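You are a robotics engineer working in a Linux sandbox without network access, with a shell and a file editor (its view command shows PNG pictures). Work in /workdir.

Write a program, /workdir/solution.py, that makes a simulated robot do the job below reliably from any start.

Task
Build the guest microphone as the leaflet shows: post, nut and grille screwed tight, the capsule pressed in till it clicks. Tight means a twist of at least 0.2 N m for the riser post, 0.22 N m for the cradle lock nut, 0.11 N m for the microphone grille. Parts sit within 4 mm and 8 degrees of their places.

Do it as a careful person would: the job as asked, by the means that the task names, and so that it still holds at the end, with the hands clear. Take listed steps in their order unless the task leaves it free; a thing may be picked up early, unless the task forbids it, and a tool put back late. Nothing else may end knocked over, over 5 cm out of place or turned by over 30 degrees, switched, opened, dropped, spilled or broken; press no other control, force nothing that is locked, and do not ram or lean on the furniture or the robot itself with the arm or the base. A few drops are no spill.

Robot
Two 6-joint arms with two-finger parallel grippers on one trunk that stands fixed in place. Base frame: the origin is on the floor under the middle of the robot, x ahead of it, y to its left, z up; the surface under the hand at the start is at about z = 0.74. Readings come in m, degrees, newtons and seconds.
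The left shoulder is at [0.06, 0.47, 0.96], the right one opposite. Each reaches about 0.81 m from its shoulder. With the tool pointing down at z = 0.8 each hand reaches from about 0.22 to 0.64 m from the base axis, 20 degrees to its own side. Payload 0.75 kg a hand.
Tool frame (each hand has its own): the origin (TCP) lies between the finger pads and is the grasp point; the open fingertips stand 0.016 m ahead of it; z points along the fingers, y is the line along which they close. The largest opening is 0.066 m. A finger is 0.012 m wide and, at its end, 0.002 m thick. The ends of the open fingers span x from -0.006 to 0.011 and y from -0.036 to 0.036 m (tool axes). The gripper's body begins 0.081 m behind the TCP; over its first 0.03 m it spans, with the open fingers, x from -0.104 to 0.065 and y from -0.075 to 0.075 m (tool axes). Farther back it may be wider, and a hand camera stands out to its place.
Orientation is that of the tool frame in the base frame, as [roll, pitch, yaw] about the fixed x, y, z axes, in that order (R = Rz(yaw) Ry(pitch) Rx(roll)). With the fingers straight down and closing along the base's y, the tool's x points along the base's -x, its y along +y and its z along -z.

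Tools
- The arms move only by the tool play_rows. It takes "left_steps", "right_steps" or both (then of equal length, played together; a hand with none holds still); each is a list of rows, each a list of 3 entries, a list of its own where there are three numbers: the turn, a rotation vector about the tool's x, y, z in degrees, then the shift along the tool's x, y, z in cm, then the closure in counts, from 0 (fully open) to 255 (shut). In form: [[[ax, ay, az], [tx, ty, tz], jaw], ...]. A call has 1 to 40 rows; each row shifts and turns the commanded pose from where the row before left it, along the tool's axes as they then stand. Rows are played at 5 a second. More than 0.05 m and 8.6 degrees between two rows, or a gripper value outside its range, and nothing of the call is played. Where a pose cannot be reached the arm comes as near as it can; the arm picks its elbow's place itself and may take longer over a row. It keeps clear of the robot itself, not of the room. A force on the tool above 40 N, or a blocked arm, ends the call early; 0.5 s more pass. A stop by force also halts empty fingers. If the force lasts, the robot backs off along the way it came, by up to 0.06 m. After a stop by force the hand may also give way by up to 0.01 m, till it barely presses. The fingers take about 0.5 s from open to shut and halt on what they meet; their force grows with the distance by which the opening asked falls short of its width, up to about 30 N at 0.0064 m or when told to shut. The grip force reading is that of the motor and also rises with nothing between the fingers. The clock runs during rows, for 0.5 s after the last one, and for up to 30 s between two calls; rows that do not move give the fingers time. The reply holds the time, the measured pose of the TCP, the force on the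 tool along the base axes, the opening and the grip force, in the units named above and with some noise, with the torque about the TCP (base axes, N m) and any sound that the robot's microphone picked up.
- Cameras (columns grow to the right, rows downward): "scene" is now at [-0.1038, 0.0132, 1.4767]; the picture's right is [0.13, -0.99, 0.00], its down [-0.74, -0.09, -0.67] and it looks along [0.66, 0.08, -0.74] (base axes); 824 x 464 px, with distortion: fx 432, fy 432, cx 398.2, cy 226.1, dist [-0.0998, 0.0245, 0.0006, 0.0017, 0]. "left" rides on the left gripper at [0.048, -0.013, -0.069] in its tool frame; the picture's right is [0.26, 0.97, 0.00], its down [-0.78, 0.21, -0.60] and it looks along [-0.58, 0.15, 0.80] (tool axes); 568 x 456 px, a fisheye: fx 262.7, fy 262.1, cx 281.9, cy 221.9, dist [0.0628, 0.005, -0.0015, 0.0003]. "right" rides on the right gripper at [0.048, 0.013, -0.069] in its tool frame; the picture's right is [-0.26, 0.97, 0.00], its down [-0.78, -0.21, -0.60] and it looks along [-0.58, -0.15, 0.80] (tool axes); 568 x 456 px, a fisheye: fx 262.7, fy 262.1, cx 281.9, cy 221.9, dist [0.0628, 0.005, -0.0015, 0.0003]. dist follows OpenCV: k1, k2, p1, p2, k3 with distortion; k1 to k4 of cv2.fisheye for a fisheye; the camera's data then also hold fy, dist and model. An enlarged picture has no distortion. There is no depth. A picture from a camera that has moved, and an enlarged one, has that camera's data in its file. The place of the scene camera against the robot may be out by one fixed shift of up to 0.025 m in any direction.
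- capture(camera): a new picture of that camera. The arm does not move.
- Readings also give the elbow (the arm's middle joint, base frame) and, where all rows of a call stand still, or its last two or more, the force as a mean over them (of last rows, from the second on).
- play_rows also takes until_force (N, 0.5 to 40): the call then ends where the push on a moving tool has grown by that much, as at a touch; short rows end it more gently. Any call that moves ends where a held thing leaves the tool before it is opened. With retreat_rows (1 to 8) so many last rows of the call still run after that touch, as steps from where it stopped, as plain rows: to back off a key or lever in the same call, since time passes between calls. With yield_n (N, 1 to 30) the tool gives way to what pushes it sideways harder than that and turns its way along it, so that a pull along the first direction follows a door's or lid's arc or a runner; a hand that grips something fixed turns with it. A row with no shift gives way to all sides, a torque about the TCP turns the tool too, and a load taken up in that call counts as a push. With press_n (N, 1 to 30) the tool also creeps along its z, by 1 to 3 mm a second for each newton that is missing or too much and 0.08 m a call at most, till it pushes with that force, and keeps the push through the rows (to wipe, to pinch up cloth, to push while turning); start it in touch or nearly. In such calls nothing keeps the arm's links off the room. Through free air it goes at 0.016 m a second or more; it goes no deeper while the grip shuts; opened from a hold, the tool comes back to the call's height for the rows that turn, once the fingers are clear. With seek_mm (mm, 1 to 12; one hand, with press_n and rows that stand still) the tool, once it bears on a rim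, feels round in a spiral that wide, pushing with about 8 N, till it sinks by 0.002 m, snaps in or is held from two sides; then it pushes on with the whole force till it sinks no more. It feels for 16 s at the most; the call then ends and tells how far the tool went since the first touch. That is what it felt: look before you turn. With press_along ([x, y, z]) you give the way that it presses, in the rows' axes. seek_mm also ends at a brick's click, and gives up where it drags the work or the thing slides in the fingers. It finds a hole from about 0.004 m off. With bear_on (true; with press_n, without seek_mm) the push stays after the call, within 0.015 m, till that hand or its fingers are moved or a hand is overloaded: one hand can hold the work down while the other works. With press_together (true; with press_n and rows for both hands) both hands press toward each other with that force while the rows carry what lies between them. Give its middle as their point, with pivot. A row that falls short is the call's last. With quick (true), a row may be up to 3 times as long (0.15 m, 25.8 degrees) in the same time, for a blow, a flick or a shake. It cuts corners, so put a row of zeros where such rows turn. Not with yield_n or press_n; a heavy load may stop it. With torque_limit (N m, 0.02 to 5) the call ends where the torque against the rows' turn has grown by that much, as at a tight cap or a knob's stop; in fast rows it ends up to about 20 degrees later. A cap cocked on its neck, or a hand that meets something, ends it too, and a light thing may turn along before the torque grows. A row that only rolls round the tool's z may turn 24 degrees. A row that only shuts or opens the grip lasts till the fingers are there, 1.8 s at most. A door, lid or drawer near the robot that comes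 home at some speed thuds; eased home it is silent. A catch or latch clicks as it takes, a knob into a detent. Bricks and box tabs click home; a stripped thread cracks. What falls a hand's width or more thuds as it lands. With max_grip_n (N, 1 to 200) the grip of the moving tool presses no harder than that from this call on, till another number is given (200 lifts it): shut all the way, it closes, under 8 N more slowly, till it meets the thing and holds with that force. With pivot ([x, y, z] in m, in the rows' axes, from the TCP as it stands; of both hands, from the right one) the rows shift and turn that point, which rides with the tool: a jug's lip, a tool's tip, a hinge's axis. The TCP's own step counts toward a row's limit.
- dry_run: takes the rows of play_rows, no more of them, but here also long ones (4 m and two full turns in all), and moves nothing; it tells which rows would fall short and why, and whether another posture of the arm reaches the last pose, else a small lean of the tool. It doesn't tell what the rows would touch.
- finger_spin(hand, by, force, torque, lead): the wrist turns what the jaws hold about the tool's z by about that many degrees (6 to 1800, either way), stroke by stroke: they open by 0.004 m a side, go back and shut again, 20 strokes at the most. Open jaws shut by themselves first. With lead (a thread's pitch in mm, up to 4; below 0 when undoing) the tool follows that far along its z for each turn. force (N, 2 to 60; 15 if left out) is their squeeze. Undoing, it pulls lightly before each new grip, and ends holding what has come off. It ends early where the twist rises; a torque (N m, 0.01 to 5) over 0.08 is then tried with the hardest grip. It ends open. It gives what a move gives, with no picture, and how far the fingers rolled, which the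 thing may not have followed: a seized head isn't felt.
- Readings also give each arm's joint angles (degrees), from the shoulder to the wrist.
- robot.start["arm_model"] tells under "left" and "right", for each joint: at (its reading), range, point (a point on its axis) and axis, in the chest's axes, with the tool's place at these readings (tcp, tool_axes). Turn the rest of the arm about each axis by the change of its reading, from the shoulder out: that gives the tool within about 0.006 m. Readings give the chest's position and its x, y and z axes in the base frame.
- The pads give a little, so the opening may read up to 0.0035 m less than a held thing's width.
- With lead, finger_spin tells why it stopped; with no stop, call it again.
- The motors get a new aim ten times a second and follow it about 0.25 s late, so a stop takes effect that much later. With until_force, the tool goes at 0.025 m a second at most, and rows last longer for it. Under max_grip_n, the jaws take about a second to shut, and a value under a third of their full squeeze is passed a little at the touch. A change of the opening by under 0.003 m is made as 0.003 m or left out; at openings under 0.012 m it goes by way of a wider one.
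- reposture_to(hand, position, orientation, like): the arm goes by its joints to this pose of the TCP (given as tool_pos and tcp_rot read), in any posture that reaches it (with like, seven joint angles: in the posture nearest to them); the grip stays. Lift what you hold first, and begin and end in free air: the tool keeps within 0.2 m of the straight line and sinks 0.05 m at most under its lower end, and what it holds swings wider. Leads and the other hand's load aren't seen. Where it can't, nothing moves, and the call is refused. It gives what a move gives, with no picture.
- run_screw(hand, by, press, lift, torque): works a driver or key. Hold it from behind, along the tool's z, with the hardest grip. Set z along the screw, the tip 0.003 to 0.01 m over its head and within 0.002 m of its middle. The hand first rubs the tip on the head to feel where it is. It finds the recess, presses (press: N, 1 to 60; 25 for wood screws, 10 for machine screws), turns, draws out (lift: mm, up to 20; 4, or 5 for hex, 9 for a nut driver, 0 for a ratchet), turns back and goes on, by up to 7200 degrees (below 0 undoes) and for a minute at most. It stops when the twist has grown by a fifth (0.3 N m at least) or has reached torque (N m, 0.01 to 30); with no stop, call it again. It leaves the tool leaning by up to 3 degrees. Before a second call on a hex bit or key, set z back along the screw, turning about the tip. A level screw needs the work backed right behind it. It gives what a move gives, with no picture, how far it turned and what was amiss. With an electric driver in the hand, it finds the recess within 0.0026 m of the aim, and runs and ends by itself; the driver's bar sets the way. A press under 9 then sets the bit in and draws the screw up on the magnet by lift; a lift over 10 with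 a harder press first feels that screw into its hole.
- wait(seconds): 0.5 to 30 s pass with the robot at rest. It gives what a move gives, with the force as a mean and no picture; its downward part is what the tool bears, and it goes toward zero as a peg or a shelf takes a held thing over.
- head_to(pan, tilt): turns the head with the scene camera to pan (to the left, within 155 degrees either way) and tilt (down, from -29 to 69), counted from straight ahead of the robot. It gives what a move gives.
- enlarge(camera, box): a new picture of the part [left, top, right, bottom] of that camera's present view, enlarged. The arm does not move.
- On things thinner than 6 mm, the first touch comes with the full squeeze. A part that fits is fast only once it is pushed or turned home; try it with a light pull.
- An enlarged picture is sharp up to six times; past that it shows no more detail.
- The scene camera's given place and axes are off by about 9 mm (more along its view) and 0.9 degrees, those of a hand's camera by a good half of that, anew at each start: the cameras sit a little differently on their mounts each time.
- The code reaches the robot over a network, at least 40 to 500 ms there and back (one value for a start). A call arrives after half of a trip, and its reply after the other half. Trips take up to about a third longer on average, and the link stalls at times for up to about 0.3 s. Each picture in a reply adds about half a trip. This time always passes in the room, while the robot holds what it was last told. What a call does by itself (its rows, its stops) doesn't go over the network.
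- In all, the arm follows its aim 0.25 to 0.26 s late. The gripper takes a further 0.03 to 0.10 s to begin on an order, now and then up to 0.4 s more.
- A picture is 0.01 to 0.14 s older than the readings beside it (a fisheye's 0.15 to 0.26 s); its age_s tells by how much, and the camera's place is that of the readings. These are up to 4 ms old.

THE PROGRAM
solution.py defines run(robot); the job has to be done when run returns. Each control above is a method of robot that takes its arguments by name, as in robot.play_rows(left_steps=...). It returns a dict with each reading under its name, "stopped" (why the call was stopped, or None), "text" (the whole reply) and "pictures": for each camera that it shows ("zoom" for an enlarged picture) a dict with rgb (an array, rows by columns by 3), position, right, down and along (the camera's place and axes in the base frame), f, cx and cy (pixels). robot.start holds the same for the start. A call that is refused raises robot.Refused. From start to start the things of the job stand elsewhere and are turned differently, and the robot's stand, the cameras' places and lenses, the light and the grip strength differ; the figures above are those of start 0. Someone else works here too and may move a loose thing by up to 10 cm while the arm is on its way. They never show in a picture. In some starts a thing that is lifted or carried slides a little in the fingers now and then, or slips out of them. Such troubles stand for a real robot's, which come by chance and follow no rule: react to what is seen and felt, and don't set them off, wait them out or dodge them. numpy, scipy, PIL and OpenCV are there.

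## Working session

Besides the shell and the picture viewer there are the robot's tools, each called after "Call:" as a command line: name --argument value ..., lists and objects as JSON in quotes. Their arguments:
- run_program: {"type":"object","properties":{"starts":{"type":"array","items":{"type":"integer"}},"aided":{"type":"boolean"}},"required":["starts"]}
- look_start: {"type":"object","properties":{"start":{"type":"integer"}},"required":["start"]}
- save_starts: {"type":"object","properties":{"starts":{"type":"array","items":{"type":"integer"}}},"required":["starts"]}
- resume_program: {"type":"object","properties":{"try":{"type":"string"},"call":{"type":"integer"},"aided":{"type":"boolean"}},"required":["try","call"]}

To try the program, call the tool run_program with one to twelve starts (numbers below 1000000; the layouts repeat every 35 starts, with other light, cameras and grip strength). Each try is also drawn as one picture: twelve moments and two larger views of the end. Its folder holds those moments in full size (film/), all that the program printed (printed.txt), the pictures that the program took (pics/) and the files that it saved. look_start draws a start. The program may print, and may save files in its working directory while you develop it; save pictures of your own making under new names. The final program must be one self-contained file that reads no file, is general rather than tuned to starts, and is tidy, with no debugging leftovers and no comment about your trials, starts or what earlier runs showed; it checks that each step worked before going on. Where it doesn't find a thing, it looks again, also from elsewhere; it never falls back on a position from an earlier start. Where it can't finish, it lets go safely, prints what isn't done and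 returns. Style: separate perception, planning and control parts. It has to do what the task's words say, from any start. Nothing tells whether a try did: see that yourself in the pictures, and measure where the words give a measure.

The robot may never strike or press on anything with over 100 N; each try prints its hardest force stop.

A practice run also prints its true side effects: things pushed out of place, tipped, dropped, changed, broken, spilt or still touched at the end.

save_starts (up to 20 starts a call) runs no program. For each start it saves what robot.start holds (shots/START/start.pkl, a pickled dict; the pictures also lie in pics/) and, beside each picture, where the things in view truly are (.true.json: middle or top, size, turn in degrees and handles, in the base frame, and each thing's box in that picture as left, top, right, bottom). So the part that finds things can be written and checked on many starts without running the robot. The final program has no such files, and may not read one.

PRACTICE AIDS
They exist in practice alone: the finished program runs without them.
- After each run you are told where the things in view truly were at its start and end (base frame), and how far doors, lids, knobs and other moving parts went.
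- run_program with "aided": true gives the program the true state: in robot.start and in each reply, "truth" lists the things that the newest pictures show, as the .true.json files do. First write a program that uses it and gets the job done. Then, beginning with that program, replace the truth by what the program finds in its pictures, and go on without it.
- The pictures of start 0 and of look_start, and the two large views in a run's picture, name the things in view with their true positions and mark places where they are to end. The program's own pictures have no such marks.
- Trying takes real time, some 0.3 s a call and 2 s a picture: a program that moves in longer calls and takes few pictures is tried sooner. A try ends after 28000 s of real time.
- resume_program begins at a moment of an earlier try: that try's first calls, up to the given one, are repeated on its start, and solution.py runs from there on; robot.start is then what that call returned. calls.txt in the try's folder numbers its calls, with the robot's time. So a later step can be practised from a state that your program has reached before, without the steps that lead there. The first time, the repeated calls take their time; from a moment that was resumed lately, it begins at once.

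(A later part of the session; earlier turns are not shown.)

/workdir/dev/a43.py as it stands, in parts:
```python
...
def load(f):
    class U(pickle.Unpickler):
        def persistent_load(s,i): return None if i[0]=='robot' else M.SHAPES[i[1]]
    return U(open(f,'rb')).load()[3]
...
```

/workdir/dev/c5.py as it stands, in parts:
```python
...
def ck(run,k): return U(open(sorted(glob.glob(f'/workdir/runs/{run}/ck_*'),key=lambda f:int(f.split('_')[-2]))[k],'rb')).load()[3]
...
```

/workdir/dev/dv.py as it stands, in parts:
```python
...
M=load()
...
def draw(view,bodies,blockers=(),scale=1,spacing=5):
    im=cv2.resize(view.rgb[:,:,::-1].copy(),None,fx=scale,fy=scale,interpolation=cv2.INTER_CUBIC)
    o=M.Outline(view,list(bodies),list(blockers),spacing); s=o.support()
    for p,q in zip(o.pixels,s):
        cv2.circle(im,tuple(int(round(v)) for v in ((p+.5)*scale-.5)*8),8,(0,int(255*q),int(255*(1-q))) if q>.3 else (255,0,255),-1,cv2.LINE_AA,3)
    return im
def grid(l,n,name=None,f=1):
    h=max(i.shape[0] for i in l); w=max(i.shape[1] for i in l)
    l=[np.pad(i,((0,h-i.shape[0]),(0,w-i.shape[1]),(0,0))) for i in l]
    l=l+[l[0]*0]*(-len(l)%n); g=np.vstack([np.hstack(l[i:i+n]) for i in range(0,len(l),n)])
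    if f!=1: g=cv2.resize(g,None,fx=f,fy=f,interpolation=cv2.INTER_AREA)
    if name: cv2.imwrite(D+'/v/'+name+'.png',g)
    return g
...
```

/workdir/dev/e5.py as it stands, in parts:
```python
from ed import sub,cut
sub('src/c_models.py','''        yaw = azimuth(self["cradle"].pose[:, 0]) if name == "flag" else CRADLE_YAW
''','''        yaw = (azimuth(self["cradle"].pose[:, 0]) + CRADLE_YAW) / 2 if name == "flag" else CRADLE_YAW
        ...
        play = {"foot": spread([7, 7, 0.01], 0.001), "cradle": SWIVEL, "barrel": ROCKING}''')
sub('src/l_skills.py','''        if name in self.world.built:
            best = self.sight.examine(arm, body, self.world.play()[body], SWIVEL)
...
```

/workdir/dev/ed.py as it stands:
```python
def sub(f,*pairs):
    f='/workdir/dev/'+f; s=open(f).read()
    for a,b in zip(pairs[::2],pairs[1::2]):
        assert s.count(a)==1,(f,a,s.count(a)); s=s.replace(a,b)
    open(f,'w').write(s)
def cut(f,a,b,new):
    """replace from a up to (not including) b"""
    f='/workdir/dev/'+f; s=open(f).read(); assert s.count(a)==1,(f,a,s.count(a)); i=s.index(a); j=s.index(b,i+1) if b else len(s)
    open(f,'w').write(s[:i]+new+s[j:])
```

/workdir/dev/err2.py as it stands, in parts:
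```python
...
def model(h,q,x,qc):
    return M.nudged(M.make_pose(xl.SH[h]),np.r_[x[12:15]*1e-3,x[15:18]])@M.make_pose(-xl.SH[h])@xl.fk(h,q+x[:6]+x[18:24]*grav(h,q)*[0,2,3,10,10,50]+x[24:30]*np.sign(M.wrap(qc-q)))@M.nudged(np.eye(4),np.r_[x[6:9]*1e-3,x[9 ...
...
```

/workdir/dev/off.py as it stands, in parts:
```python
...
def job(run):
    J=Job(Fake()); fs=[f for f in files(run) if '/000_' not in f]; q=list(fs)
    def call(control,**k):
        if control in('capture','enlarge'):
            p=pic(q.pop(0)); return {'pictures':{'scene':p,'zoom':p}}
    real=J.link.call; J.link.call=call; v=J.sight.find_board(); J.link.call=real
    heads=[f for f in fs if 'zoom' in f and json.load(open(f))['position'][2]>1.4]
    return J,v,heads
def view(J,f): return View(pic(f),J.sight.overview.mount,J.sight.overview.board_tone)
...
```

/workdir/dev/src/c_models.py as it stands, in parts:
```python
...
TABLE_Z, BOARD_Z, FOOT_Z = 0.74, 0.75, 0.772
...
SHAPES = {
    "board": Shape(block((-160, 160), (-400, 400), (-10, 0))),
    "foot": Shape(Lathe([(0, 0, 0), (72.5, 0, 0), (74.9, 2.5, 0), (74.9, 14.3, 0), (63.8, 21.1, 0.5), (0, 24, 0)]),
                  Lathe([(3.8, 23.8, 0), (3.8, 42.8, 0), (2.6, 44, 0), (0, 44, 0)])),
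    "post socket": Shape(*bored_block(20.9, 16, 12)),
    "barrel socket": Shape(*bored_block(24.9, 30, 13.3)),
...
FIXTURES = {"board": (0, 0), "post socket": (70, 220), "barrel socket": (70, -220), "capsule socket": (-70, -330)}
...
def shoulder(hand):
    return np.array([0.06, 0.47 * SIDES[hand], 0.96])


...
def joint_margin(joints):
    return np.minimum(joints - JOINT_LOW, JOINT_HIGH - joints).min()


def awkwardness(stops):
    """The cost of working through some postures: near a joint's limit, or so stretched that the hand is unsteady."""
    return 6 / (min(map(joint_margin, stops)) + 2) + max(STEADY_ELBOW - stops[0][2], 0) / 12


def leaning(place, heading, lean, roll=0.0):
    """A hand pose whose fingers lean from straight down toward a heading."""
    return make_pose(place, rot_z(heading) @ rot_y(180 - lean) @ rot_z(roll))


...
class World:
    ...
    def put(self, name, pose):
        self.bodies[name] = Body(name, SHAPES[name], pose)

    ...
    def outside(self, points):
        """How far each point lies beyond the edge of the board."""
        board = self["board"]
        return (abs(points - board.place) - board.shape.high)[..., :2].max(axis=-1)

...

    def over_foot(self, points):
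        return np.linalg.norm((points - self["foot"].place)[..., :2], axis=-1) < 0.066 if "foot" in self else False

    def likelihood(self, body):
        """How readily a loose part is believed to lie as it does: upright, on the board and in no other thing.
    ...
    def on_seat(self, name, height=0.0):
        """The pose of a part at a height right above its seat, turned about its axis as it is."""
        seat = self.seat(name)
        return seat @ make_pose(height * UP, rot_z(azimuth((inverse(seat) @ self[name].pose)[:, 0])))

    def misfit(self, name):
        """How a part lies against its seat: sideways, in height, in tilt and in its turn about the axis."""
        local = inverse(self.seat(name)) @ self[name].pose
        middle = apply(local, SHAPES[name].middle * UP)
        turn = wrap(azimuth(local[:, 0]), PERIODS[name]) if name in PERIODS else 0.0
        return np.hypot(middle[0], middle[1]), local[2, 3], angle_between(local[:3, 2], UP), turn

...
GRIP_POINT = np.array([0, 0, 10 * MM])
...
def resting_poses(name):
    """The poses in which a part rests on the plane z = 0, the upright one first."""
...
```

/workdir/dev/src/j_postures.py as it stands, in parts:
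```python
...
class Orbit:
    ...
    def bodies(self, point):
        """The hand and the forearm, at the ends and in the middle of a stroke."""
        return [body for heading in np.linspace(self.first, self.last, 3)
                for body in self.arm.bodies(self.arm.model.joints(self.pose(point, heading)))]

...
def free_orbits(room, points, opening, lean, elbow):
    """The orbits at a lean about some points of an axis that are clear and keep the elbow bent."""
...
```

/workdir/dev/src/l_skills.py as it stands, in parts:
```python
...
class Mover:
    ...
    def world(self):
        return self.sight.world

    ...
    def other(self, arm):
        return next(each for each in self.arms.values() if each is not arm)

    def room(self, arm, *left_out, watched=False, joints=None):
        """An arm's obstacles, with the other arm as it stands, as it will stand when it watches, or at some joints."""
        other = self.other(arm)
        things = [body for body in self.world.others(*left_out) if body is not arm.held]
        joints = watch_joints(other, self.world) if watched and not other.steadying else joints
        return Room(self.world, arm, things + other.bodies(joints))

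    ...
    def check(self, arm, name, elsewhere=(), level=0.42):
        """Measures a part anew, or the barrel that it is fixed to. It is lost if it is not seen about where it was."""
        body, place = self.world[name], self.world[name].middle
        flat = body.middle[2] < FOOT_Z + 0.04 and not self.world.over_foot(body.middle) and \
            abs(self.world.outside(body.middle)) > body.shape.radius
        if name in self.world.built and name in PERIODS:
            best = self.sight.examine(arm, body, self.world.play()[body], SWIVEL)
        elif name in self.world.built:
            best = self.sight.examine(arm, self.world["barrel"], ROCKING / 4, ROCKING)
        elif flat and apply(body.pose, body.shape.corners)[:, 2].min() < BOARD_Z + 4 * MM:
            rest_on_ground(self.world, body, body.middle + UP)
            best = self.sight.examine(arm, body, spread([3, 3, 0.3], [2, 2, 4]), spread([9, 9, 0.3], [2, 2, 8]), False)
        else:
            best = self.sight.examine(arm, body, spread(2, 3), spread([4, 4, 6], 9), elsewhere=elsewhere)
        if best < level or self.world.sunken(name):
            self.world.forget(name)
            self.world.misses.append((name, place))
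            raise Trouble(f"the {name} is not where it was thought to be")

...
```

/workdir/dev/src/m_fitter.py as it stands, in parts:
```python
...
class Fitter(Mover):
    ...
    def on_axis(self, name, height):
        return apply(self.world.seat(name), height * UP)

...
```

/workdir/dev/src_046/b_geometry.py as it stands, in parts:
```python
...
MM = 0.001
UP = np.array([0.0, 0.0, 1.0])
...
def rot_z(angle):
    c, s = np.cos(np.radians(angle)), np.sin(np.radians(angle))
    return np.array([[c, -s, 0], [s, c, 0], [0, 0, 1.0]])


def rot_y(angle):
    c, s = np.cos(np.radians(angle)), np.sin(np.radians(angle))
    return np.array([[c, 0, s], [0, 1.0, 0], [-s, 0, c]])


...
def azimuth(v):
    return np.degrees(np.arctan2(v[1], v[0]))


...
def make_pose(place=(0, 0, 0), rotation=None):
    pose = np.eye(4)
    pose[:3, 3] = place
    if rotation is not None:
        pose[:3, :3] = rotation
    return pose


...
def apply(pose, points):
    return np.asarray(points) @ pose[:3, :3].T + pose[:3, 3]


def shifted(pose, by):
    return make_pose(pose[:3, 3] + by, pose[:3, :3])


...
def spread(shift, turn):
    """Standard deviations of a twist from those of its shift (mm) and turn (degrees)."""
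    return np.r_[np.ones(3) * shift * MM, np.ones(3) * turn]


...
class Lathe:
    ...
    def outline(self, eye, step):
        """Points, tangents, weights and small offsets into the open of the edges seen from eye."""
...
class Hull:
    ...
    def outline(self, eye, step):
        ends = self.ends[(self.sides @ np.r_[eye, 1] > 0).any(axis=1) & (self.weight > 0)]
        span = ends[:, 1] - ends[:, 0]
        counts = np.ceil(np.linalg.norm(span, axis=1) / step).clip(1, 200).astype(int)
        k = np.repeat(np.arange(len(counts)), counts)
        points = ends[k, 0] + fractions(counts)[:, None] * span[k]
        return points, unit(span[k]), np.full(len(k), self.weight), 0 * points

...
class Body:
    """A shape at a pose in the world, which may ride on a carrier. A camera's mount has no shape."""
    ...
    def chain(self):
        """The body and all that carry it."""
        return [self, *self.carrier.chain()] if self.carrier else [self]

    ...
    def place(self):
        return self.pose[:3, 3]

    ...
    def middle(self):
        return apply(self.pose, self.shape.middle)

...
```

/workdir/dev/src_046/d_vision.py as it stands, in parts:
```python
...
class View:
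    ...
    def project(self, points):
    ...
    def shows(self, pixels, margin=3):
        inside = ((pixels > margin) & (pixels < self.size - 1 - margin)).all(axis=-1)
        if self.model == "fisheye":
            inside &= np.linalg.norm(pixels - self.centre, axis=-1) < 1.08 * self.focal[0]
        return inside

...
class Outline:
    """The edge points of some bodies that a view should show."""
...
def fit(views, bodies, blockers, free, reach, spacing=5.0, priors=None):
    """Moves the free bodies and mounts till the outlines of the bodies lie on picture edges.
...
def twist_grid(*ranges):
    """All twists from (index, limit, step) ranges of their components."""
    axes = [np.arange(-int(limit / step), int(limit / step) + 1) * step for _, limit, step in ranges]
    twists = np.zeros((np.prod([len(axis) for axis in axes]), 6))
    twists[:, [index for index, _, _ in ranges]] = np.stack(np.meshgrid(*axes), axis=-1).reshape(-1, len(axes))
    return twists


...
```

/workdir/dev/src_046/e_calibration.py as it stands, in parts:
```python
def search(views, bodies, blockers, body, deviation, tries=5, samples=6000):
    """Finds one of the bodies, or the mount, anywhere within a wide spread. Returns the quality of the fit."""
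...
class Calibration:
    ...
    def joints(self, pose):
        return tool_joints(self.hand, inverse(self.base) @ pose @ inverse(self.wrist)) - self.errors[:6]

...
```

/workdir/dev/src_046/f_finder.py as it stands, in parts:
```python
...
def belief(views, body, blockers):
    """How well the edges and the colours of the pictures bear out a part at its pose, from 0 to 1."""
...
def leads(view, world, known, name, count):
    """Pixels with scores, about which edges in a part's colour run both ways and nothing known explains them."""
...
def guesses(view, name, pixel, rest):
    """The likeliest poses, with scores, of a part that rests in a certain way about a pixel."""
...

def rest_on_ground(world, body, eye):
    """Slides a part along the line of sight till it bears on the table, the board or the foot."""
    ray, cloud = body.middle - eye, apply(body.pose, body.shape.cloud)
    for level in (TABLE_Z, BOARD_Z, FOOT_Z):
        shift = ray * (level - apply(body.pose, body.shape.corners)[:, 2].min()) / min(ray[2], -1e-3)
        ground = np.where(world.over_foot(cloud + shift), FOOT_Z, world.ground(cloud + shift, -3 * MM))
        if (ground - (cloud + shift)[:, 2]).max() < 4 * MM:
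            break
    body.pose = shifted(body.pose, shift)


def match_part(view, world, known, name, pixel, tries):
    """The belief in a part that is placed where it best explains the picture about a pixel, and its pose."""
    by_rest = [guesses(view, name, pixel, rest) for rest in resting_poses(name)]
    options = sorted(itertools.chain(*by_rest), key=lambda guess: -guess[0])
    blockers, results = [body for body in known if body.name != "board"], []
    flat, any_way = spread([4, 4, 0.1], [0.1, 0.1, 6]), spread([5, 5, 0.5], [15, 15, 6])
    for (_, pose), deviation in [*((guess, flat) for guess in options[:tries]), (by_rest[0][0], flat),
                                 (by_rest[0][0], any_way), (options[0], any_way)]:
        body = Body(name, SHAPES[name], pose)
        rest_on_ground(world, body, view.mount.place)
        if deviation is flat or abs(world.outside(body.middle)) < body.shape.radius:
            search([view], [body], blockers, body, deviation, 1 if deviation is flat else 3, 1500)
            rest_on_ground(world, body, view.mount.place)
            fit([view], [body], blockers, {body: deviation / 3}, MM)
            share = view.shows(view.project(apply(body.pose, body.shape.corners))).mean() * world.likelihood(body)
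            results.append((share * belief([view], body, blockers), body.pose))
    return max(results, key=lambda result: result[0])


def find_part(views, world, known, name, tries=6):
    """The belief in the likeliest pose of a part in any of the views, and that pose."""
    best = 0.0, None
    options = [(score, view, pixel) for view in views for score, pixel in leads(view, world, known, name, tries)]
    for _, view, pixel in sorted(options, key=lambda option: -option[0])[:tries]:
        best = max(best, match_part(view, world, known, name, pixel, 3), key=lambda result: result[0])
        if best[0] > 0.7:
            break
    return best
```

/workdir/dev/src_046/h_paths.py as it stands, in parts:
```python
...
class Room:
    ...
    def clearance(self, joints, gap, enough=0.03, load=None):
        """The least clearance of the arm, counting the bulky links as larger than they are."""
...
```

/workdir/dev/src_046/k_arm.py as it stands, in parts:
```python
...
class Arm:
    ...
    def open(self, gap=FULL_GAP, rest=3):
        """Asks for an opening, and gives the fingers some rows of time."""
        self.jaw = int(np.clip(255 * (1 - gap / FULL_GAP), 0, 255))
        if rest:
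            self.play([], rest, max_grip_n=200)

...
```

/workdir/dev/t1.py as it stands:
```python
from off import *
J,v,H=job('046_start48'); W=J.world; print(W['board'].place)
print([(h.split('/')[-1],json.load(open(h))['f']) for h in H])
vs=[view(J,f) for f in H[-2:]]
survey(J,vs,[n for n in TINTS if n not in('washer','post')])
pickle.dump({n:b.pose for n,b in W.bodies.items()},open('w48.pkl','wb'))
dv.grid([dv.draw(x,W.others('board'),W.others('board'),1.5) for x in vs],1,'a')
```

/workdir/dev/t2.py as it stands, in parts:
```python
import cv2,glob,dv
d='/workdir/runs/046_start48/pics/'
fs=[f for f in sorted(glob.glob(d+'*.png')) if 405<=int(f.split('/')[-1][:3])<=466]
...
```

```bash
cd /workdir/runs; for s in 20 21 22 23 25 27 28 29 30 31; do echo "== $s"; grep -E "examine.* cradle|^ *tighten nut|^ *loosen|^ *swivel cradle|checkpoint (nut|grille)" 045_start$s/dbg.txt | sed -E 's/.*examine.* y(-?[0-9.]+).*/\1/; s/.*tighten nut.*/T/; s/.*loosen.*/L/; s/.*swivel.*/S/; s/.*checkpoint (\w+).*/|\1|/' | tr '\n' ' '; echo; grep -a END 045_start$s/dbg.txt | cut -c1-50; done; sed -n 117,165p 045_start31/dbg.txt | cut -c1-200; sed -n 275,300p 045_start31/dbg.txt | cut -c1-200; cat /workdir/dev/f0.py /workdir/dev/f1.py
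```

```text
== 20
  examine o017 cradle 0.72   -5.9 -0.1 S -4.3 1.7 T -10.1 -10.1 L S -9.2 3.7 3.7 2.4 T -1.6 |nut| |grille| T 
END t 2675.9 cpu 273 wall 5909 
== 21
  examine o023 cradle 0.79     examine o024 cradle 0.77    examine o025 cradle 0.81     examine o026 cradle 0.77   -5.8 -0.0 S 3.8 -0.7 -0.8 0.4 T -0.8 |nut| |grille| T 
END t 3094.9 cpu 186 wall 6778 
== 22
  examine o022 cradle 0.15     examine o023 cradle 0.70   -0.2 -0.1 S T -3.9 -3.8 L S -3.6 0.3 0.0 1.7 T -2.7 |nut| |grille| T 
END t 2590.8 cpu 299 wall 5839 
== 23
  examine o018 cradle 0.66   -6.3 -0.1 0.0 S T -10.6 -10.5 L S -9.3 4.5 4.5 0.0 0.0 -0.8 -0.8 1.2 T -2.9 |nut| |grille| T 
END t 2637.6 cpu 398 wall 5573 
== 25
  examine o021 cradle 0.61   -1.9 -0.8 S T -0.6 |nut| |grille| T 
END t 2116.2 cpu 162 wall 5007 
== 27
  examine o022 cradle 0.68   0.3 -0.2 S -1.9 1.2 T -6.2 -6.3 L S -7.0 4.8 4.8 1.3 T -2.7 |nut| |grille| T 
END t 3056.0 cpu 284 wall 6854 
== 28
  examine o019 cradle 0.78   -0.1 -6.5 S -6.0 2.1 T -13.3 -13.2 L S -14.4 3.5 3.4 -0.5 -0.5 4.2 4.1 3.4 T -0.3 |nut| |grille| T 
END t 2517.4 cpu 223 wall 5722 
== 29
  examine o018 cradle 0.76   -6.2 -0.2 0.1 S T -10.5 -10.4 L S -12.2 2.0 T -0.7 |nut| |grille| T 
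END t 2621.4 cpu 181 wall 5738 
== 30
  examine o024 cradle 0.67     examine o025 cradle 0.78    examine o026 cradle 0.73     examine o027 cradle 0.71   6.2 0.2 S 3.5 0.7 T -0.2 |nut| |grille| T 
END t 3111.3 cpu 178 wall 7314 
== 31
  examine o024 cradle 0.73   -8.9 -14.4 S -13.9 1.3 T -6.3 -6.1 L S -6.1 0.7 T -3.3 |nut| |grille| T 
END t 2535.6 cpu 252 wall 5487 
tighten nut 28 2 [610 t1251]
 plan_orbit <orbit left lean 35 -17..-77>
 hold_foot True F[-1.3 -1.7 14.6] 
 plan_orbit <orbit left lean 35 -27..-87>
 examine o038 nut 0.81  misfit s0.5 h0.4 t0.8 y0.0
 tug -27: 24.9 24.9/-2 24.9/1 24.9/-4 24.9/-7 24.9/4 24.9/-3 24.9/-5 24.9/-0 24.9/-6 24.9/8 24.9/3 24.9/9 C h0.7 o14 
 examine o039 nut 0.78  misfit s0.2 h1.0 t0.2 y0.0
 tug -42: 24.9 24.9/-4 24.9/2 24.9/-2 24.9/6 24.9/6 24.9/1 24.9/5 24.9/6 24.9/6 C h-0.4 o15 
  seek nut
 examine o040 nut 0.79  misfit s0.2 h0.8 t0.2 y0.0
 tug -42: 24.9 24.9/3 24.9/5 24.9/2 24.9/1 24.9/1 24.9/6 24.9/1 24.9/5 24.9/4 C h0.7 o15 
  seek nut
 examine o041 nut 0.79  misfit s0.2 h0.5 t0.3 y0.0
 tug -42: 24.9 24.9/-4 24.9/-4 24.9/5 24.9/-0 24.9/4 24.9/1 24.9/-0 24.9/1 24.9/8 C h1.0 o14 
  seek nut
 examine o042 nut 0.81  misfit s0.2 h0.4 t0.2 y0.0
 tug -42: 24.9 24.9/3 24.9/2 24.9/1 24.9/0 24.9/2 24.9/1 24.9/0 24.9/6 24.9/3 C h1.1 o14 
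  seek nut
 examine o043 nut 0.81  misfit s0.2 h0.3 t0.2 y0.0
 tug -42: 24.9 24.9/1 24.9/2 24.9/11 24.9/8 24.9/8 24.9/5 24.4/2 23.8/-4 23.2/3  h0.4 o15 
  seek nut
 examine o044 nut 0.79  misfit s0.3 h0.3 t0.2 y0.0
 tug -42: 23.2 23.2/4 23.2/9 23.2/22 23.5/27 23.5/21 24.1/37 FC h0.8 o15 
 examine o045 nut 0.78  misfit s0.4 h0.2 t0.6 y0.0
 tug -56: 23.8 23.2/8 23.2/21 23.8/26 24.4/26 F h0.8 o15 
 examine o046 nut 0.80  misfit s0.4 h0.0 t0.8 y0.0
 tug -61: 23.5 23.2/19 23.5/30 24.1/30 F h1.1 o14 
examine o047 cradle 0.67  misfit s0.1 h0.0 t0.2 y-6.3
 seek cradle cpu12
examine o048 cradle 0.73  misfit s0.1 h0.1 t0.0 y-6.1 cpu13
loosen nut [765 t1497]
 plan_orbit <orbit right lean 35 81..21>
 examine o049 nut 0.76  misfit s0.4 h-0.3 t0.5 y0.0
swivel cradle 2 1.5 [792 t1548]
  seek cradle cpu14
 examine o050 cradle 0.73  misfit s0.1 h0.0 t0.1 y-6.1 cpu14
 examine o051 cradle 0.72  misfit s0.1 h0.1 t0.2 y0.7
tighten nut 28 2 [806 t1593]
 plan_orbit <orbit left lean 35 -17..-77>
 hold_foot True F[ 0.3 -0.8 15.5] 
 plan_orbit <orbit left lean 35 -27..-87>
 examine o052 nut 0.83  misfit s0.1 h-0.3 t0.3 y0.0
 tug -27: 24.6 24.4/6 24.4/-2 24.4/0 24.4/-5 24.4/2 24.4/-0 24.4/10 24.4/15 24.6/22 24.9/18 24.9/13 24.9/13 C h0.6 o16 
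 examine o053 nut 0.82  misfit s0.1 h-0.4 t0.2 y0.0
 tug -42: 24.9 24.4/-0 23.8/-13 23.2/10 23.2/24 23.2/23 23.5/31 24.1/27 F h1.0 o16 
 examine o054 nut 0.76  misfit s0.4 h-0.6 t0.4 y0.0
 tug -61: 23.8 23.2/8 23.2/29 23.8/34 24.4/26 F h0.9 o16 
examine o055 cradle 0.66  misfit s0.1 h0.1 t0.2 y-3.3
** nut misfit s0.4 h-0.6 t0.4 y0.0 
swivel flag [1312 t2458]
move windscreen [1312 t2458]
 plan_move <left windscreen final=False lean 55 cam -0.8 h22.0 c1.2 [-12  43 102 -88  44 136]> <left windscreen final=True lean 55 cam -0.8 h22.0 c0.5 [-65  36  72  63  50 -84]>
  examine o091 windscreen 0.84  
 grasp True gap 49.8 sq 5.6
 insert <left windscreen final=True lean 55 cam -0.8 h22.0 c0.5 [-66  36  72  63  50 -85]> [1319 t2475]
   seek windscreen
  examine o092 windscreen 0.69  misfit s0.9 h47.4 t3.0 y0.0
  seek cradle cpu21
 examine o093 windscreen 0.81  misfit s1.7 h-0.2 t1.7 y0.0 cpu21
** windscreen misfit s1.7 h-0.2 t1.7 y0.0 
== checkpoint windscreen call 1341 t 2506.8
END t 2535.6 cpu 252 wall 5487 
import pickle,glob,sys,time
from dv import *
globals().update({k:v for k,v in M.__dict__.items() if not k.startswith('__')})
np.set_printoptions(precision=2,suppress=True,linewidth=200)
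def setup(s):
    d=pickle.load(open(f'/workdir/runs/031_start{s}/data.pkl','rb'))
    read=camera_pose(d['scene']); head=Body('h',None,read); ov=View(d['scene'],head); mid=np.array([.46,.03,.75]); W=World(mid)
    q=search([ov],W.others(),[],head,spread([45,45,12],.7),12)
    shift=(np.array(d['truth']['board']['centre'])-mid)*[1,1,0]; W=World(mid+shift); head.pose=shifted(head.pose,shift)
    tiles=[View(t,head) for t in d['tiles']]; fit(tiles+[ov],W.others(),[],{head:spread(10,1)},.003)
    return d,W,head,ov,tiles,q
STARTS=[0,3,4,5,6,7,10,13,14,16,19,36]
if __name__=='__main__':
    out={}
    for s in STARTS:
        d,W,head,ov,tiles,q=setup(s); T=d['truth']
        B=W['board'].place; g=twist_grid((0,.14,.02),(1,.38,.02))[:,:3]+B
        base=np.median(np.log(ov.sample(ov.tone,ov.project(g)[None])[0]),axis=0); print(s,round(q,2),np.exp(base)-25,[ (np.exp(np.median(np.log(t.sample(t.tone,t.project(g)[t.shows(t.project(g))][None])[0]),axis=0))-25).round() for t in tiles])
        for n,t in T.items():
            if n in ('board','foot'): continue
            v=View(d['zoom'][n],head); b=Body(n,SHAPES[n],np.eye(4)); c=np.array(t['centre']); res=[]
            for yaw in range(0,360,20) if t['tilt']>0 else [t['yaw']]:
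                Rr=rot_z(yaw)@rot_y(t['tilt']); b.pose=make_pose(c-Rr@b.shape.middle,Rr)
                fit([v],[b],[],{b:spread([2,2,.2],[10,10,10] if t['tilt'] else [.1,.1,2])},.004); res.append((quality([v],[b],[]),b.pose))
            q,b.pose=max(res,key=lambda r:r[0])
            px=v.project(apply(b.pose,b.shape.cloud)); col=np.log(v.sample(v.tone,px[None])[0])-base
            out.setdefault(n,[]).append((s,q,b.pose,col))
    pickle.dump(out,open('f0.pkl','wb'))
    for n,l in out.items():
        c=np.vstack([x[3] for x in l]); f=np.c_[c[:,0]-c[:,1],c[:,2]-c[:,1],c[:,1]]
        print(n,np.array([x[1] for x in l])); print('    ',*np.percentile(f,[15,50,85],axis=0).T)
from f0 import *
ims=[]
for s in [int(a) for a in sys.argv[1:]] or STARTS:
    d,W,head,ov,tiles,q=setup(s); T=d['truth']; ov.balance(W['board']); t0=time.time(); out=[]
    for t in tiles: t.board_tone=ov.board_tone
    for n in list(TINTS):
        known=list(W.bodies.values())
        q,P=find_part(tiles,W,known,n); b=Body(n,SHAPES[n],P if P is not None else np.eye(4))
        e=np.linalg.norm(b.middle-T[n]['centre'])*1e3
        v=View(d['zoom'][n],head,ov.board_tone); q2,P=match_part(v,W,known,n,v.project(b.middle),5) if e<30 else (0,b.pose); b2=Body(n,SHAPES[n],P)
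        e2=np.linalg.norm(b2.middle-T[n]['centre'])*1e3; dt=angle_between(b2.axis,UP)-T[n]['tilt']
        out.append(f'{n[:4]} {q:.2f}/{q2:.2f}'+(f' e{e:.0f}/{e2:.0f}' if max(e,e2)>2.5 else '')+(f' tilt{T[n]["tilt"]}{dt:+.0f}' if abs(dt)>3 else ''))
        if q2>LIKELY: W.put(n,b2.pose)
    print(s,round(time.time()-t0),'|'.join(out),flush=True)
```

```bash
cd /workdir/runs; for s in 20 21 22 23 25 27 28 29 30 31; do echo "== $s"; awk '/checkpoint grille/{f=1} f' 045_start$s/dbg.txt | grep -a -E "^ *tug" | cut -c1-150; done; cd /workdir/dev; cat > t3.py <<'E'
from c5 import *
for s in (20,21,22,23,25,27,28,29,30,31):
    o=[]
    for k in range(3,11):
        try: J=ck(f'045_start{s}',k); o.append(round(J.world.misfit('cradle')[3],1))
        except Exception as e: pass
    print(s,*o)
E
python t3.py
```

```text
== 20
 tug -56: 23.8 23.2/19 23.6/26 24.0/23 F h0.9 o16 
 tug -56: 24.0 23.4/12 23.4/24 23.8/18 24.4/30 F h0.1 o16 
== 21
 tug -28: 24.6 24.4/-1 24.0/-4 23.3/3 23.3/31 23.8/29 24.2/23 F h-2.3 o15 
 tug -42: 23.5 23.1/27 23.5/29 24.0/33 F h-0.3 o16 
== 22
 tug -51: 23.8 24.2/27 24.6/32 F h-1.8 o15 
 tug -90: 23.4 23.4/34 23.8/38 24.2/44 F h-0.7 o16 
== 23
 tug -44: 23.3 23.7/30 24.1/24 F h0.7 o17 
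 tug -83: 24.1 23.3/13 23.3/26 24.1/34 F h-0.9 o18 
== 25
 tug -34: 23.6 23.2/12 23.7/23 24.1/19 F h0.5 o20 
 tug -34: 23.7 23.2/13 23.7/28 24.1/16 F h-0.9 o19 
== 27
 tug -56: 23.8 23.2/11 23.5/29 23.8/22 24.3/20 F h-0.1 o16 
 tug -60: 23.8 23.2/6 23.2/37 23.8/28 24.5/38 F h0.4 o16 
== 28
 tug -41: 24.3 24.7/21 24.8/16 24.8/6 24.7/5 24.1/-0 23.6/-11 23.1/15 23.5/32 23.8/33 F h-1.1 o12 
 tug -70: 24.0 23.3/-2 23.1/20 23.6/42 24.1/35 F h1.4 o11 
== 29
 tug -47: 25.0 24.8/3 24.5/0 23.8/-7 23.4/-0 23.4/25 23.4/37 24.0/27 24.5/26 F h0.2 o15 
 tug -71: 23.4 23.4/23 23.7/38 24.3/31 F h0.2 o15 
== 30
 tug -22: 23.3 23.5/29 24.0/26 24.2/20 F h0.9 o18 
 tug -22: 23.5 23.3/20 23.8/28 24.2/16 F h-0.3 o17 
== 31
 tug -54: 24.4 24.1/-9 23.5/-5 23.5/23 23.8/24 24.4/29 F h-0.8 o13 
 tug -63: 23.8 23.2/11 23.5/24 24.1/28 F h0.0 o15 
20 -1.6 -0.3 -0.2 -0.2 -0.2 -0.1 2.3 1.1
21 -0.8 -0.0 0.3 0.2 0.1 0.2 0.8 -1.0
22 -2.7 0.0 0.3 1.0 0.8 1.0 2.1 -0.4
23 -2.9 -1.3 -1.0 -1.2 -0.7 -0.3 2.5 0.3
25 -0.6 -1.0 -0.6 -0.5 -0.5 -0.4 1.8 2.4
27 -2.7 0.5 1.5 1.4 1.9 2.8 4.5 -0.5
28 -0.3 -0.3 0.2 0.3 0.7 1.1 1.0 -2.5
29 -0.7 -1.3 -0.9 -1.0 -0.1 -0.9 -0.7 -3.3
30 -0.2 0.3 1.3 1.1 1.5 1.5 5.9 5.5
31 -3.3 -2.6 -2.1 -2.2 -1.8 -2.1 -3.6 -4.8
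```

```bash
cd /workdir/dev; export OPENBLAS_NUM_THREADS=1; grep -a -E "plan_hold|plan_orbit" ../runs/045_start30/dbg.txt | tail -5 | cut -c1-150;  cat > t3.py <<'E'
from c5 import *
for s in range(20,32):
    try: J=ck(f'045_start{s}',0); print(s,J.world['foot'].place*1e3,end='; ')
    except Exception: pass
print()
from off import job,view,survey
for s in (65,61,51,64,32,33,34):
    J,v,H=job(f'046_start{s}'); print(s,J.world['board'].place*1e3+[40,0,0],end='; ')
E
python t3.py; for s in 0 3 4 5 6 7 10 13 14 16 19; do python -c "
import pickle;T=pickle.load(open('/workdir/runs/031_start$s/data.pkl','rb'))['truth'];print($s,T['foot']['centre'][:2],end='; ')"; done; nproc
```

```text
 plan_orbit <orbit right lean 35 76..16>
 plan_orbit <orbit left lean 60 -40..-60>
plan_orbit <orbit left lean 60 -40..-60>
 plan_orbit <orbit left lean 50 -22..-67>
 plan_orbit <orbit left lean 50 -22..-72>
20 [529.5 -19.7 750. ]; 21 [554.5 -75.5 750.1]; 22 [464.4  47.3 750. ]; 23 [520.1  87.9 750.1]; 24 [501.8  21.9 750. ]; 25 [507.7  -7.8 750. ]; 26 [450.   21.1 750.2]; 27 [505.9 -12.2 750. ]; 28 [510.    4.5 750.1]; 29 [551.3  24.2 750.1]; 30 [554.9 -72.2 750.1]; 31 [451.6  48.2 750.1]; 
65 [552.37 -58.03 750.  ]; 61 [469.91  43.42 750.  ]; 51 [497.06 -32.61 750.  ]; 64 [550.16  43.96 750.  ]; 32 [469.1  44.  750. ]; 33 [522.9   35.35 750.  ]; 34 [504.59 -23.38 750.  ]; 0 [0.505, 0.035]; 3 [0.505, 0.085]; 4 [0.455, 0.035]; 5 [0.505, -0.015]; 6 [0.505, -0.015]; 7 [0.455, -0.015]; 10 [0.505, -0.015]; 13 [0.505, -0.015]; 14 [0.555, 0.035]; 16 [0.505, -0.015]; 19 [0.505, -0.015]; 2
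```

```bash
cd /workdir/dev; export OPENBLAS_NUM_THREADS=1; grep -a -E "plan_hold|plan_orbit|^ *(run_down|wring)" ../runs/045_start21/dbg.txt | tail -6 | cut -c1-150; awk '/^run_down grille/{f=1} f' ../runs/045_start30/dbg.txt | grep -a -v seek | head -60 | cut -c1-140 | awk 'NR<8 || NR%4==0';  cat > t3.py <<'E'
from c5 import *
def holds(room,point,opening):
    out=[]
    for lean,turn,roll in itertools.product(range(60,101,5),range(-80,81,5),(0,180)):
        pose=leaning(point,azimuth(point-shoulder(room.arm.hand))+turn,lean,roll)@make_pose(-GRIP_POINT)
        stops=[room.arm.model.joints(pose@make_pose(-b*UP)) for b in (0,.02,.045)]
        if min(map(joint_margin,stops))>1 and abs(stops[-1]-stops[0]).max()<50:
            c=min(room.clearance(j,opening,.015) for j in stops)
            if c>-.003: out.append((round(awkwardness(stops)+.006/max(c,.0005),1),lean,turn,roll,round(c*1e3,1),stops[0]))
    return sorted(out,key=lambda o:o[0])
for s in (30,21):
    J=ck(f'045_start{s}',8); W=J.world; W['grille'].pose=W.on_seat('grille',.003)
    pt=apply(W['barrel'].pose,.008*UP)
    for h,a in J.arms.items():
        hs=holds(J.room(a,'barrel',watched=True),pt,.0364); print(s,'holder',h,len(hs),*hs[:3],sep='\n  ')
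        o=J.other(a)
        for el in (45,38,30,0):
            r=[]
            for lean in (35,45,55,65,75,85):
                r.append(max([x.span for x in free_orbits(J.room(o,'grille',watched=True),[J.on_axis('grille',.022)],.051,lean,el)],default=-1))
            print('  orbit alone',o.hand,el,np.array(r))
E
python t3.py
```

```text
run_down grille 0.0005 [1108 t2066]
 plan_orbit <orbit left lean 60 -40..-60>
wring 
plan_orbit <orbit left lean 60 -41..-61>
 plan_orbit <orbit left lean 50 -28..-73>
 plan_orbit <orbit left lean 50 -28..-73>
run_down grille 0.0005 [1054 t2050]
 plan_orbit <orbit left lean 60 -40..-60>
 examine o076 grille 0.76  misfit s0.3 h3.7 t0.8 y0.0
 examine o077 grille 0.77  misfit s0.4 h3.2 t0.5 y0.0
 examine o078 grille 0.74  misfit s0.3 h3.1 t0.3 y0.0
 examine o079 grille 0.82  misfit s0.5 h2.9 t0.2 y0.0
 examine o080 grille 0.78  misfit s0.4 h2.8 t0.2 y0.0
 examine o081 grille 0.78  misfit s0.5 h2.8 t0.1 y0.0
 examine o085 grille 0.76  misfit s0.4 h2.3 t0.3 y0.0
 examine o089 grille 0.78  misfit s0.5 h1.4 t0.5 y0.0
 examine o093 grille 0.77  misfit s0.5 h0.6 t0.4 y0.0
wrung 
 make_room [1483 t2823]
wring 
examine o098 grille 0.76  misfit s0.6 h0.4 t0.3 y0.0
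wrung -5/4 -4/8 1/4 -5/6 1/1 -0/2 -8/9 -0/5 2/1 -1/8 2/2 5/1 -5/3 1/5 -1/6 -13/5 3/4 6/5 -5/-4 -6/1 -9/7 1/-7 -1/2 2/6 6/11 5/16 14/15 17/15
 plan_orbit <orbit left lean 50 -22..-67>
 tug -22: 23.3 23.5/29 24.0/26 24.2/20 F h0.9 o18 
swivel flag [1615 t3038]
 plan_move <left windscreen final=False lean 66 cam -0.9 h29.0 c2.1 [-15  65  58 -86  47 116]> <left windscreen final=True lean 65 cam -0.9 
  examine o108 windscreen 0.65  misfit s1.5 h32.9 t0.4 y0.0
30
  holder
  left
  0
  orbit alone right 45 [115. 130.  50.  60.  60.  55.]
  orbit alone right 38 [125. 130.  55.  60.  60.  60.]
  orbit alone right 30 [130. 140.  60.  65.  65.  60.]
  orbit alone right 0 [140. 145.  60.  65.  65.  60.]
30
  holder
  right
  177
  (np.float64(1.6), 85, -35, 0, np.float64(4.9), array([  50.3,   54.8,   89.3, -119.4,   64.2,  148. ]))
  (np.float64(1.6), 85, 40, 0, np.float64(4.7), array([  18. ,   56.4,   85.7,  116.4,   66.2, -148.3]))
  (np.float64(1.6), 85, 45, 0, np.float64(4.9), array([  16.8,   58.3,   80.8,  110. ,   68.7, -143.8]))
  orbit alone left 45 [-1. -1. -1. -1. -1. 10.]
  orbit alone left 38 [-1. -1. -1.  0.  5. 15.]
  orbit alone left 30 [-1. -1. -1. 10. 10. 15.]
  orbit alone left 0 [-1. -1. -1. 15. 10. 15.]
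21
  holder
  left
  0
  orbit alone right 45 [110. 125.  50.  60.  60.  55.]
  orbit alone right 38 [120. 130.  55.  60.  60.  55.]
  orbit alone right 30 [130. 140.  60.  65.  65.  60.]
  orbit alone right 0 [140. 145.  60.  65.  65.  60.]
21
  holder
  right
  184
  (np.float64(1.5), 85, 40, 0, np.float64(5.3), array([  18.3,   56.4,   85.7,  115.3,   67. , -143.2]))
  (np.float64(1.6), 85, -35, 0, np.float64(5.4), array([  50.4,   55. ,   89.1, -120.5,   65.2,  152.7]))
  (np.float64(1.6), 85, 35, 0, np.float64(5.0), array([  19.6,   54.7,   90. ,  122.4,   64.9, -147.7]))
  orbit alone left 45 [-1. -1. -1. -1.  0. 10.]
  orbit alone left 38 [-1. -1. -1.  5.  5. 15.]
  orbit alone left 30 [-1. -1. -1. 10. 10. 15.]
  orbit alone left 0 [-1. -1. -1. 15. 10. 15.]
```

```bash
cd /workdir/dev; export OPENBLAS_NUM_THREADS=1; cat > t3.py <<'E'
from c5 import *
def fo(room,pt,opening,lean,margin,roll=0):
    arm,run,last,best=room.arm,[],None,(0,0,0)
    a=azimuth(pt-shoulder(arm.hand))
    for h in a+np.arange(50,-51,-2.5):
        j=arm.model.joints(leaning(pt,h,lean,roll)@make_pose(-GRIP_POINT))
        free=joint_margin(j)>margin and room.clearance(j,opening,.005)>.0025
        run=[] if not free else run+[h] if run and abs(j-last).max()<18 else [h]
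        last=j
        if run: best=max(best,(run[0]-run[-1],run[0]-a,j[2]))
    return best
J=ck('045_start30',8); W=J.world; W['grille'].pose=W.on_seat('grille',.003)
f0=W['foot'].pose.copy(); o=J.arms['left']
for d in (-10,0,5,10,15,20):
    W['foot'].pose=shifted(f0,d*MM*rot_z(-50)[:,0]); W['grille'].pose=W.on_seat('grille',.003)
    for m in (3,1):
        print(d,m,*[f'{l}:{b[0]:.0f}@{b[1]:.0f}' for l in range(55,116,5) for b in [fo(J.room(o,'grille',watched=True),J.on_axis('grille',.022),.051,l,m)] if b[0]])
E
python t3.py
```

```text
-10 3 55:12@8 60:38@20 65:18@25 70:18@30 75:18@-12 80:22@32 85:25@-5 90:22@30 95:20@-8 100:12@-10 105:5@18
-10 1 55:15@8 60:40@20 65:22@25 70:18@30 75:20@32 80:25@32 85:28@32 90:25@32 95:20@30 100:18@-8 105:8@20
0 3 60:20@10 65:38@20 70:12@25 75:12@28 80:15@28 85:22@28 90:18@25 95:15@-8 100:8@18
0 1 60:22@12 65:40@20 70:15@25 75:15@28 80:18@28 85:22@28 90:22@-5 95:18@25 100:12@-8 105:5@15
5 3 65:30@15 70:12@22 75:10@25 80:12@25 85:18@25 90:18@-5 95:12@-8 100:5@15
5 1 60:2@2 65:32@18 70:12@22 75:12@25 80:15@-10 85:20@25 90:20@-5 95:15@22 100:10@-8
10 3 65:20@10 70:8@-10 75:8@-12 80:10@-12 85:13@-8 90:15@-5 95:10@18
10 1 65:22@12 70:12@20 75:10@-12 80:13@-10 85:18@-5 90:18@-5 95:13@-8 100:8@-8
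15 3 70:8@15 75:5@18 80:5@20 85:10@20 90:12@-5 95:5@12
15 1 65:10@5 70:10@15 75:10@-10 80:8@20 85:12@20 90:15@20 95:10@18 100:2@10
20 3 70:8@10 75:2@15 80:2@-12 85:5@-10 90:8@12
20 1 70:20@10 75:5@15 80:5@18 85:8@18 90:12@18 95:8@-5
```

```bash
cd /workdir/dev; export OPENBLAS_NUM_THREADS=1; cat ed.py
cat > e6.py <<'E'
from ed import *
sub('src/f_finder.py',
'''def rest_on_ground(world, body, eye):
    """Slides a part along the line of sight till it bears on the table, the board or the foot."""
    ray, cloud = body.middle - eye, apply(body.pose, body.shape.cloud)
    for level in (TABLE_Z, BOARD_Z, FOOT_Z):
        shift = ray * (level - apply(body.pose, body.shape.corners)[:, 2].min()) / min(ray[2], -1e-3)
        ground = np.where(world.over_foot(cloud + shift), FOOT_Z, world.ground(cloud + shift, -3 * MM))
        if (ground - (cloud + shift)[:, 2]).max() < 4 * MM:
            break
    body.pose = shifted(body.pose, shift)
''','''def rest_on_ground(world, body, eye):
    """Slides a part along the line of sight till it bears on the table, the board, the foot or a socket."""
    ray, cloud = body.middle - eye, apply(body.pose, body.shape.cloud)
    for level in (TABLE_Z, BOARD_Z, BOARD_Z + 0.016, FOOT_Z, BOARD_Z + 0.03):
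        shift = ray * (level - apply(body.pose, body.shape.corners)[:, 2].min()) / min(ray[2], -1e-3)
        if (world.support(cloud + shift) - (cloud + shift)[:, 2]).max() < 4 * MM:
            break
    body.pose = shifted(body.pose, shift)


def distinctness(outline, others):
    """How far an outline is borne out by edges that run all ways and are not those of other things, from 0 to 1."""
    support = outline.support() * (others.query(outline.pixels)[0] > 2)
    ways = outline.weights * (np.array([rot_z(angle)[:2, 0] for angle in (0, 45, 90, 135)]) @ outline.along.T) ** 4
    return min(1, (ways @ support / (ways.sum(axis=1) + 1)).min() / 0.35)
''')
cut('src/f_finder.py','def match_part','def find_part','''def match_part(view, world, known, name, pixel, tries):
    """The belief in a part that is placed where it best explains the picture about a pixel, and its pose."""
    by_rest = [guesses(view, name, pixel, rest) for rest in resting_poses(name)]
    options = sorted(itertools.chain(*by_rest), key=lambda guess: -guess[0])
    blockers, results = [body for body in known if body.name != "board"], []
    others = cKDTree(np.vstack([Outline(view, known, [], 3).pixels, [-9, -9]]))
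    flat, any_way = spread([4, 4, 0.1], [0.1, 0.1, 6]), spread([5, 5, 0.5], [15, 15, 6])
    for (_, pose), deviation in [*((guess, flat) for guess in options[:tries]), (by_rest[0][0], flat),
                                 (by_rest[0][0], any_way), (options[0], any_way)]:
        body = Body(name, SHAPES[name], pose)
        rest_on_ground(world, body, view.mount.place)
        if deviation is flat or world.uneven(body):
            search([view], [body], blockers, body, deviation, 1 if deviation is flat else 3, 1500)
            rest_on_ground(world, body, view.mount.place)
            fit([view], [body], blockers, {body: deviation / 3}, MM)
            share = view.shows(view.project(apply(body.pose, body.shape.corners))).mean() * world.likelihood(body)
            share *= distinctness(Outline(view, [body], blockers, 5), others)
            results.append((share * belief([view], body, blockers), body.pose))
    return max(results, key=lambda result: result[0])


''')
sub('src/c_models.py','''    def over_foot(self, points):
        return np.linalg.norm((points - self["foot"].place)[..., :2], axis=-1) < 0.066 if "foot" in self else False
''','''    def support(self, points):
        """The height of the table, the board, a socket or the foot under each point."""
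        heights = np.full(len(points), TABLE_Z)
        for body in map(self.bodies.get, FIXTURES):
            over = (abs(points - body.place) < body.shape.high - 3 * MM)[:, :2].all(axis=1)
            heights[over] = body.place[2] + body.shape.high[2]
        if "foot" in self:
            heights[np.linalg.norm((points - self["foot"].place)[:, :2], axis=1) < 0.066] = FOOT_Z
        return heights

    def uneven(self, body):
        """Whether a part is so near a step in what bears it that it may lie aslant."""
        return np.ptp(self.support(body.middle + twist_grid((0, 1, 0.2), (1, 1, 0.2))[:, :3] * body.shape.radius)) > 0
''')
sub('src/l_skills.py','''        flat = body.middle[2] < FOOT_Z + 0.04 and not self.world.over_foot(body.middle) and \\
            abs(self.world.outside(body.middle)) > body.shape.radius
''','','''elif flat and apply''','''elif not self.world.uneven(body) and apply''')
E
python e6.py; grep -n "over_foot" src/*.py; python t1.py | tail -10
```

```text
def sub(f,*pairs):
    f='/workdir/dev/'+f; s=open(f).read()
    for a,b in zip(pairs[::2],pairs[1::2]):
        assert s.count(a)==1,(f,a,s.count(a)); s=s.replace(a,b)
    open(f,'w').write(s)
def cut(f,a,b,new):
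    """replace from a up to (not including) b"""
    f='/workdir/dev/'+f; s=open(f).read(); assert s.count(a)==1,(f,a,s.count(a)); i=s.index(a); j=s.index(b,i+1) if b else len(s)
    open(f,'w').write(s[:i]+new+s[j:])
foot 0.7 (array([499.04, -14.43, 772.02]), array([-0.,  0.,  1.]), 0)
flag 0.79 (array([ 403.48, -239.21,  766.  ]), array([-0.,  0.,  1.]), 90)
bush 0.83 (array([497.68, 346.06, 762.5 ]), array([-0.,  0.,  1.]), 0)
ring 0.73 (array([ 623.34, -110.07,  754.01]), array([0.47, 0.01, 0.88]), 0)
cradle 0.6 (array([474.36, 184.79, 764.28]), array([ 0.11, -0.08, -0.99]), -156)
barrel 0.77 (array([ 341.09, -392.22,  809.03]), array([ 0., -0.,  1.]), 0)
capsule 0.79 (array([ 318.92, -234.51,  761.4 ]), array([ 0.41, -0.91,  0.  ]), -156)
windscreen 0.8 (array([568.44, 120.91, 775.8 ]), array([-0.,  0.,  1.]), 0)
grille 0.75 (array([ 509.83, -320.26,  773.65]), array([0., 0., 1.]), 0)
nut 0.83 (array([540.3 , 266.78, 756.5 ]), array([ 0., -0.,  1.]), 0)
```

```bash
cd /workdir/dev; export OPENBLAS_NUM_THREADS=1; cat > t4.py <<'E'
from off import *
J,v,H=job('046_start48'); W=J.world
for n,p in pickle.load(open('w48.pkl','rb')).items():
    if n!='cradle' and n not in FIXTURES: W.put(n,p)
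vs=[view(J,f) for f in H[-2:]]; V=vs[0]
b0=M.belief
def bel(views,body,bl):
    r=b0(views,body,bl); print('  ',round(r,2),round(W.likelihood(body),2),body.middle*1e3,body.axis,round(azimuth(body.pose[:,0]))); return r
M.belief=bel
known=[W['board'],*J.sight.blockers()]
for s,px in leads(V,W,known,'cradle',3):
    print(s,px); b,p=match_part(V,W,known,'cradle',px,3)
b=Body('cradle',SHAPES['cradle'],make_pose([.478,.184,.759],rot_z(-156)@rot_y(8)))
search([V],[b],W.others('board'),b,spread([5,5,.5],[5,5,6])); bel([V],b,W.others('board'))
dv.grid([dv.draw(V,[b],W.others('board'),3)[400:1000,1100:1600]],1,'a')
E
python t4.py
```

```text
0.08895472023018983 [464 256]
   0.57 0.92 [463.4  182.02 775.  ] [ 0. -0. -1.] -156
   0.44 1.0 [476.69 187.05 775.  ] [0. 0. 1.] 23
   0.57 0.92 [463.4  182.02 775.  ] [ 0. -0. -1.] -156
   0.44 1.0 [476.69 187.05 775.  ] [0. 0. 1.] 23
   0.46 0.97 [472.71 185.83 779.8 ] [0.04 0.07 1.  ] 23
   0.65 0.92 [474.36 184.79 764.28] [ 0.11 -0.08 -0.99] -156
0.07758373633299434 [256 100]
   0.28 0.68 [727.89 417.92 749.  ] [-0.  0.  1.] -68
   0.28 0.68 [728.92 414.36 749.  ] [-0.  0.  1.] -78
   0.3 0.65 [735.19 418.36 749.  ] [ 0. -0.  1.] -83
   0.28 0.68 [727.89 417.92 749.  ] [-0.  0.  1.] -68
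0.0745352470380331 [140 408]
   0.25 0.97 [293.34 332.28 772.4 ] [ 1. -0.  0.] -90
   0.23 0.97 [290.88 330.19 772.4 ] [1. 0. 0.] -90
   0.22 0.97 [292.56 332.79 772.4 ] [ 1.    0.07 -0.  ] -86
   0.18 1.0 [293.27 340.09 759.  ] [-0.  0.  1.] 111
   0.19 0.96 [278.16 320.88 778.6 ] [-0.24  0.37  0.9 ] 102
   0.62 0.97 [290.65 326.21 781.75] [ 0.87 -0.    0.49] -85
   0.76 0.97 [475.22 185.74 767.28] [-0.16 -0.    0.99] -156
```

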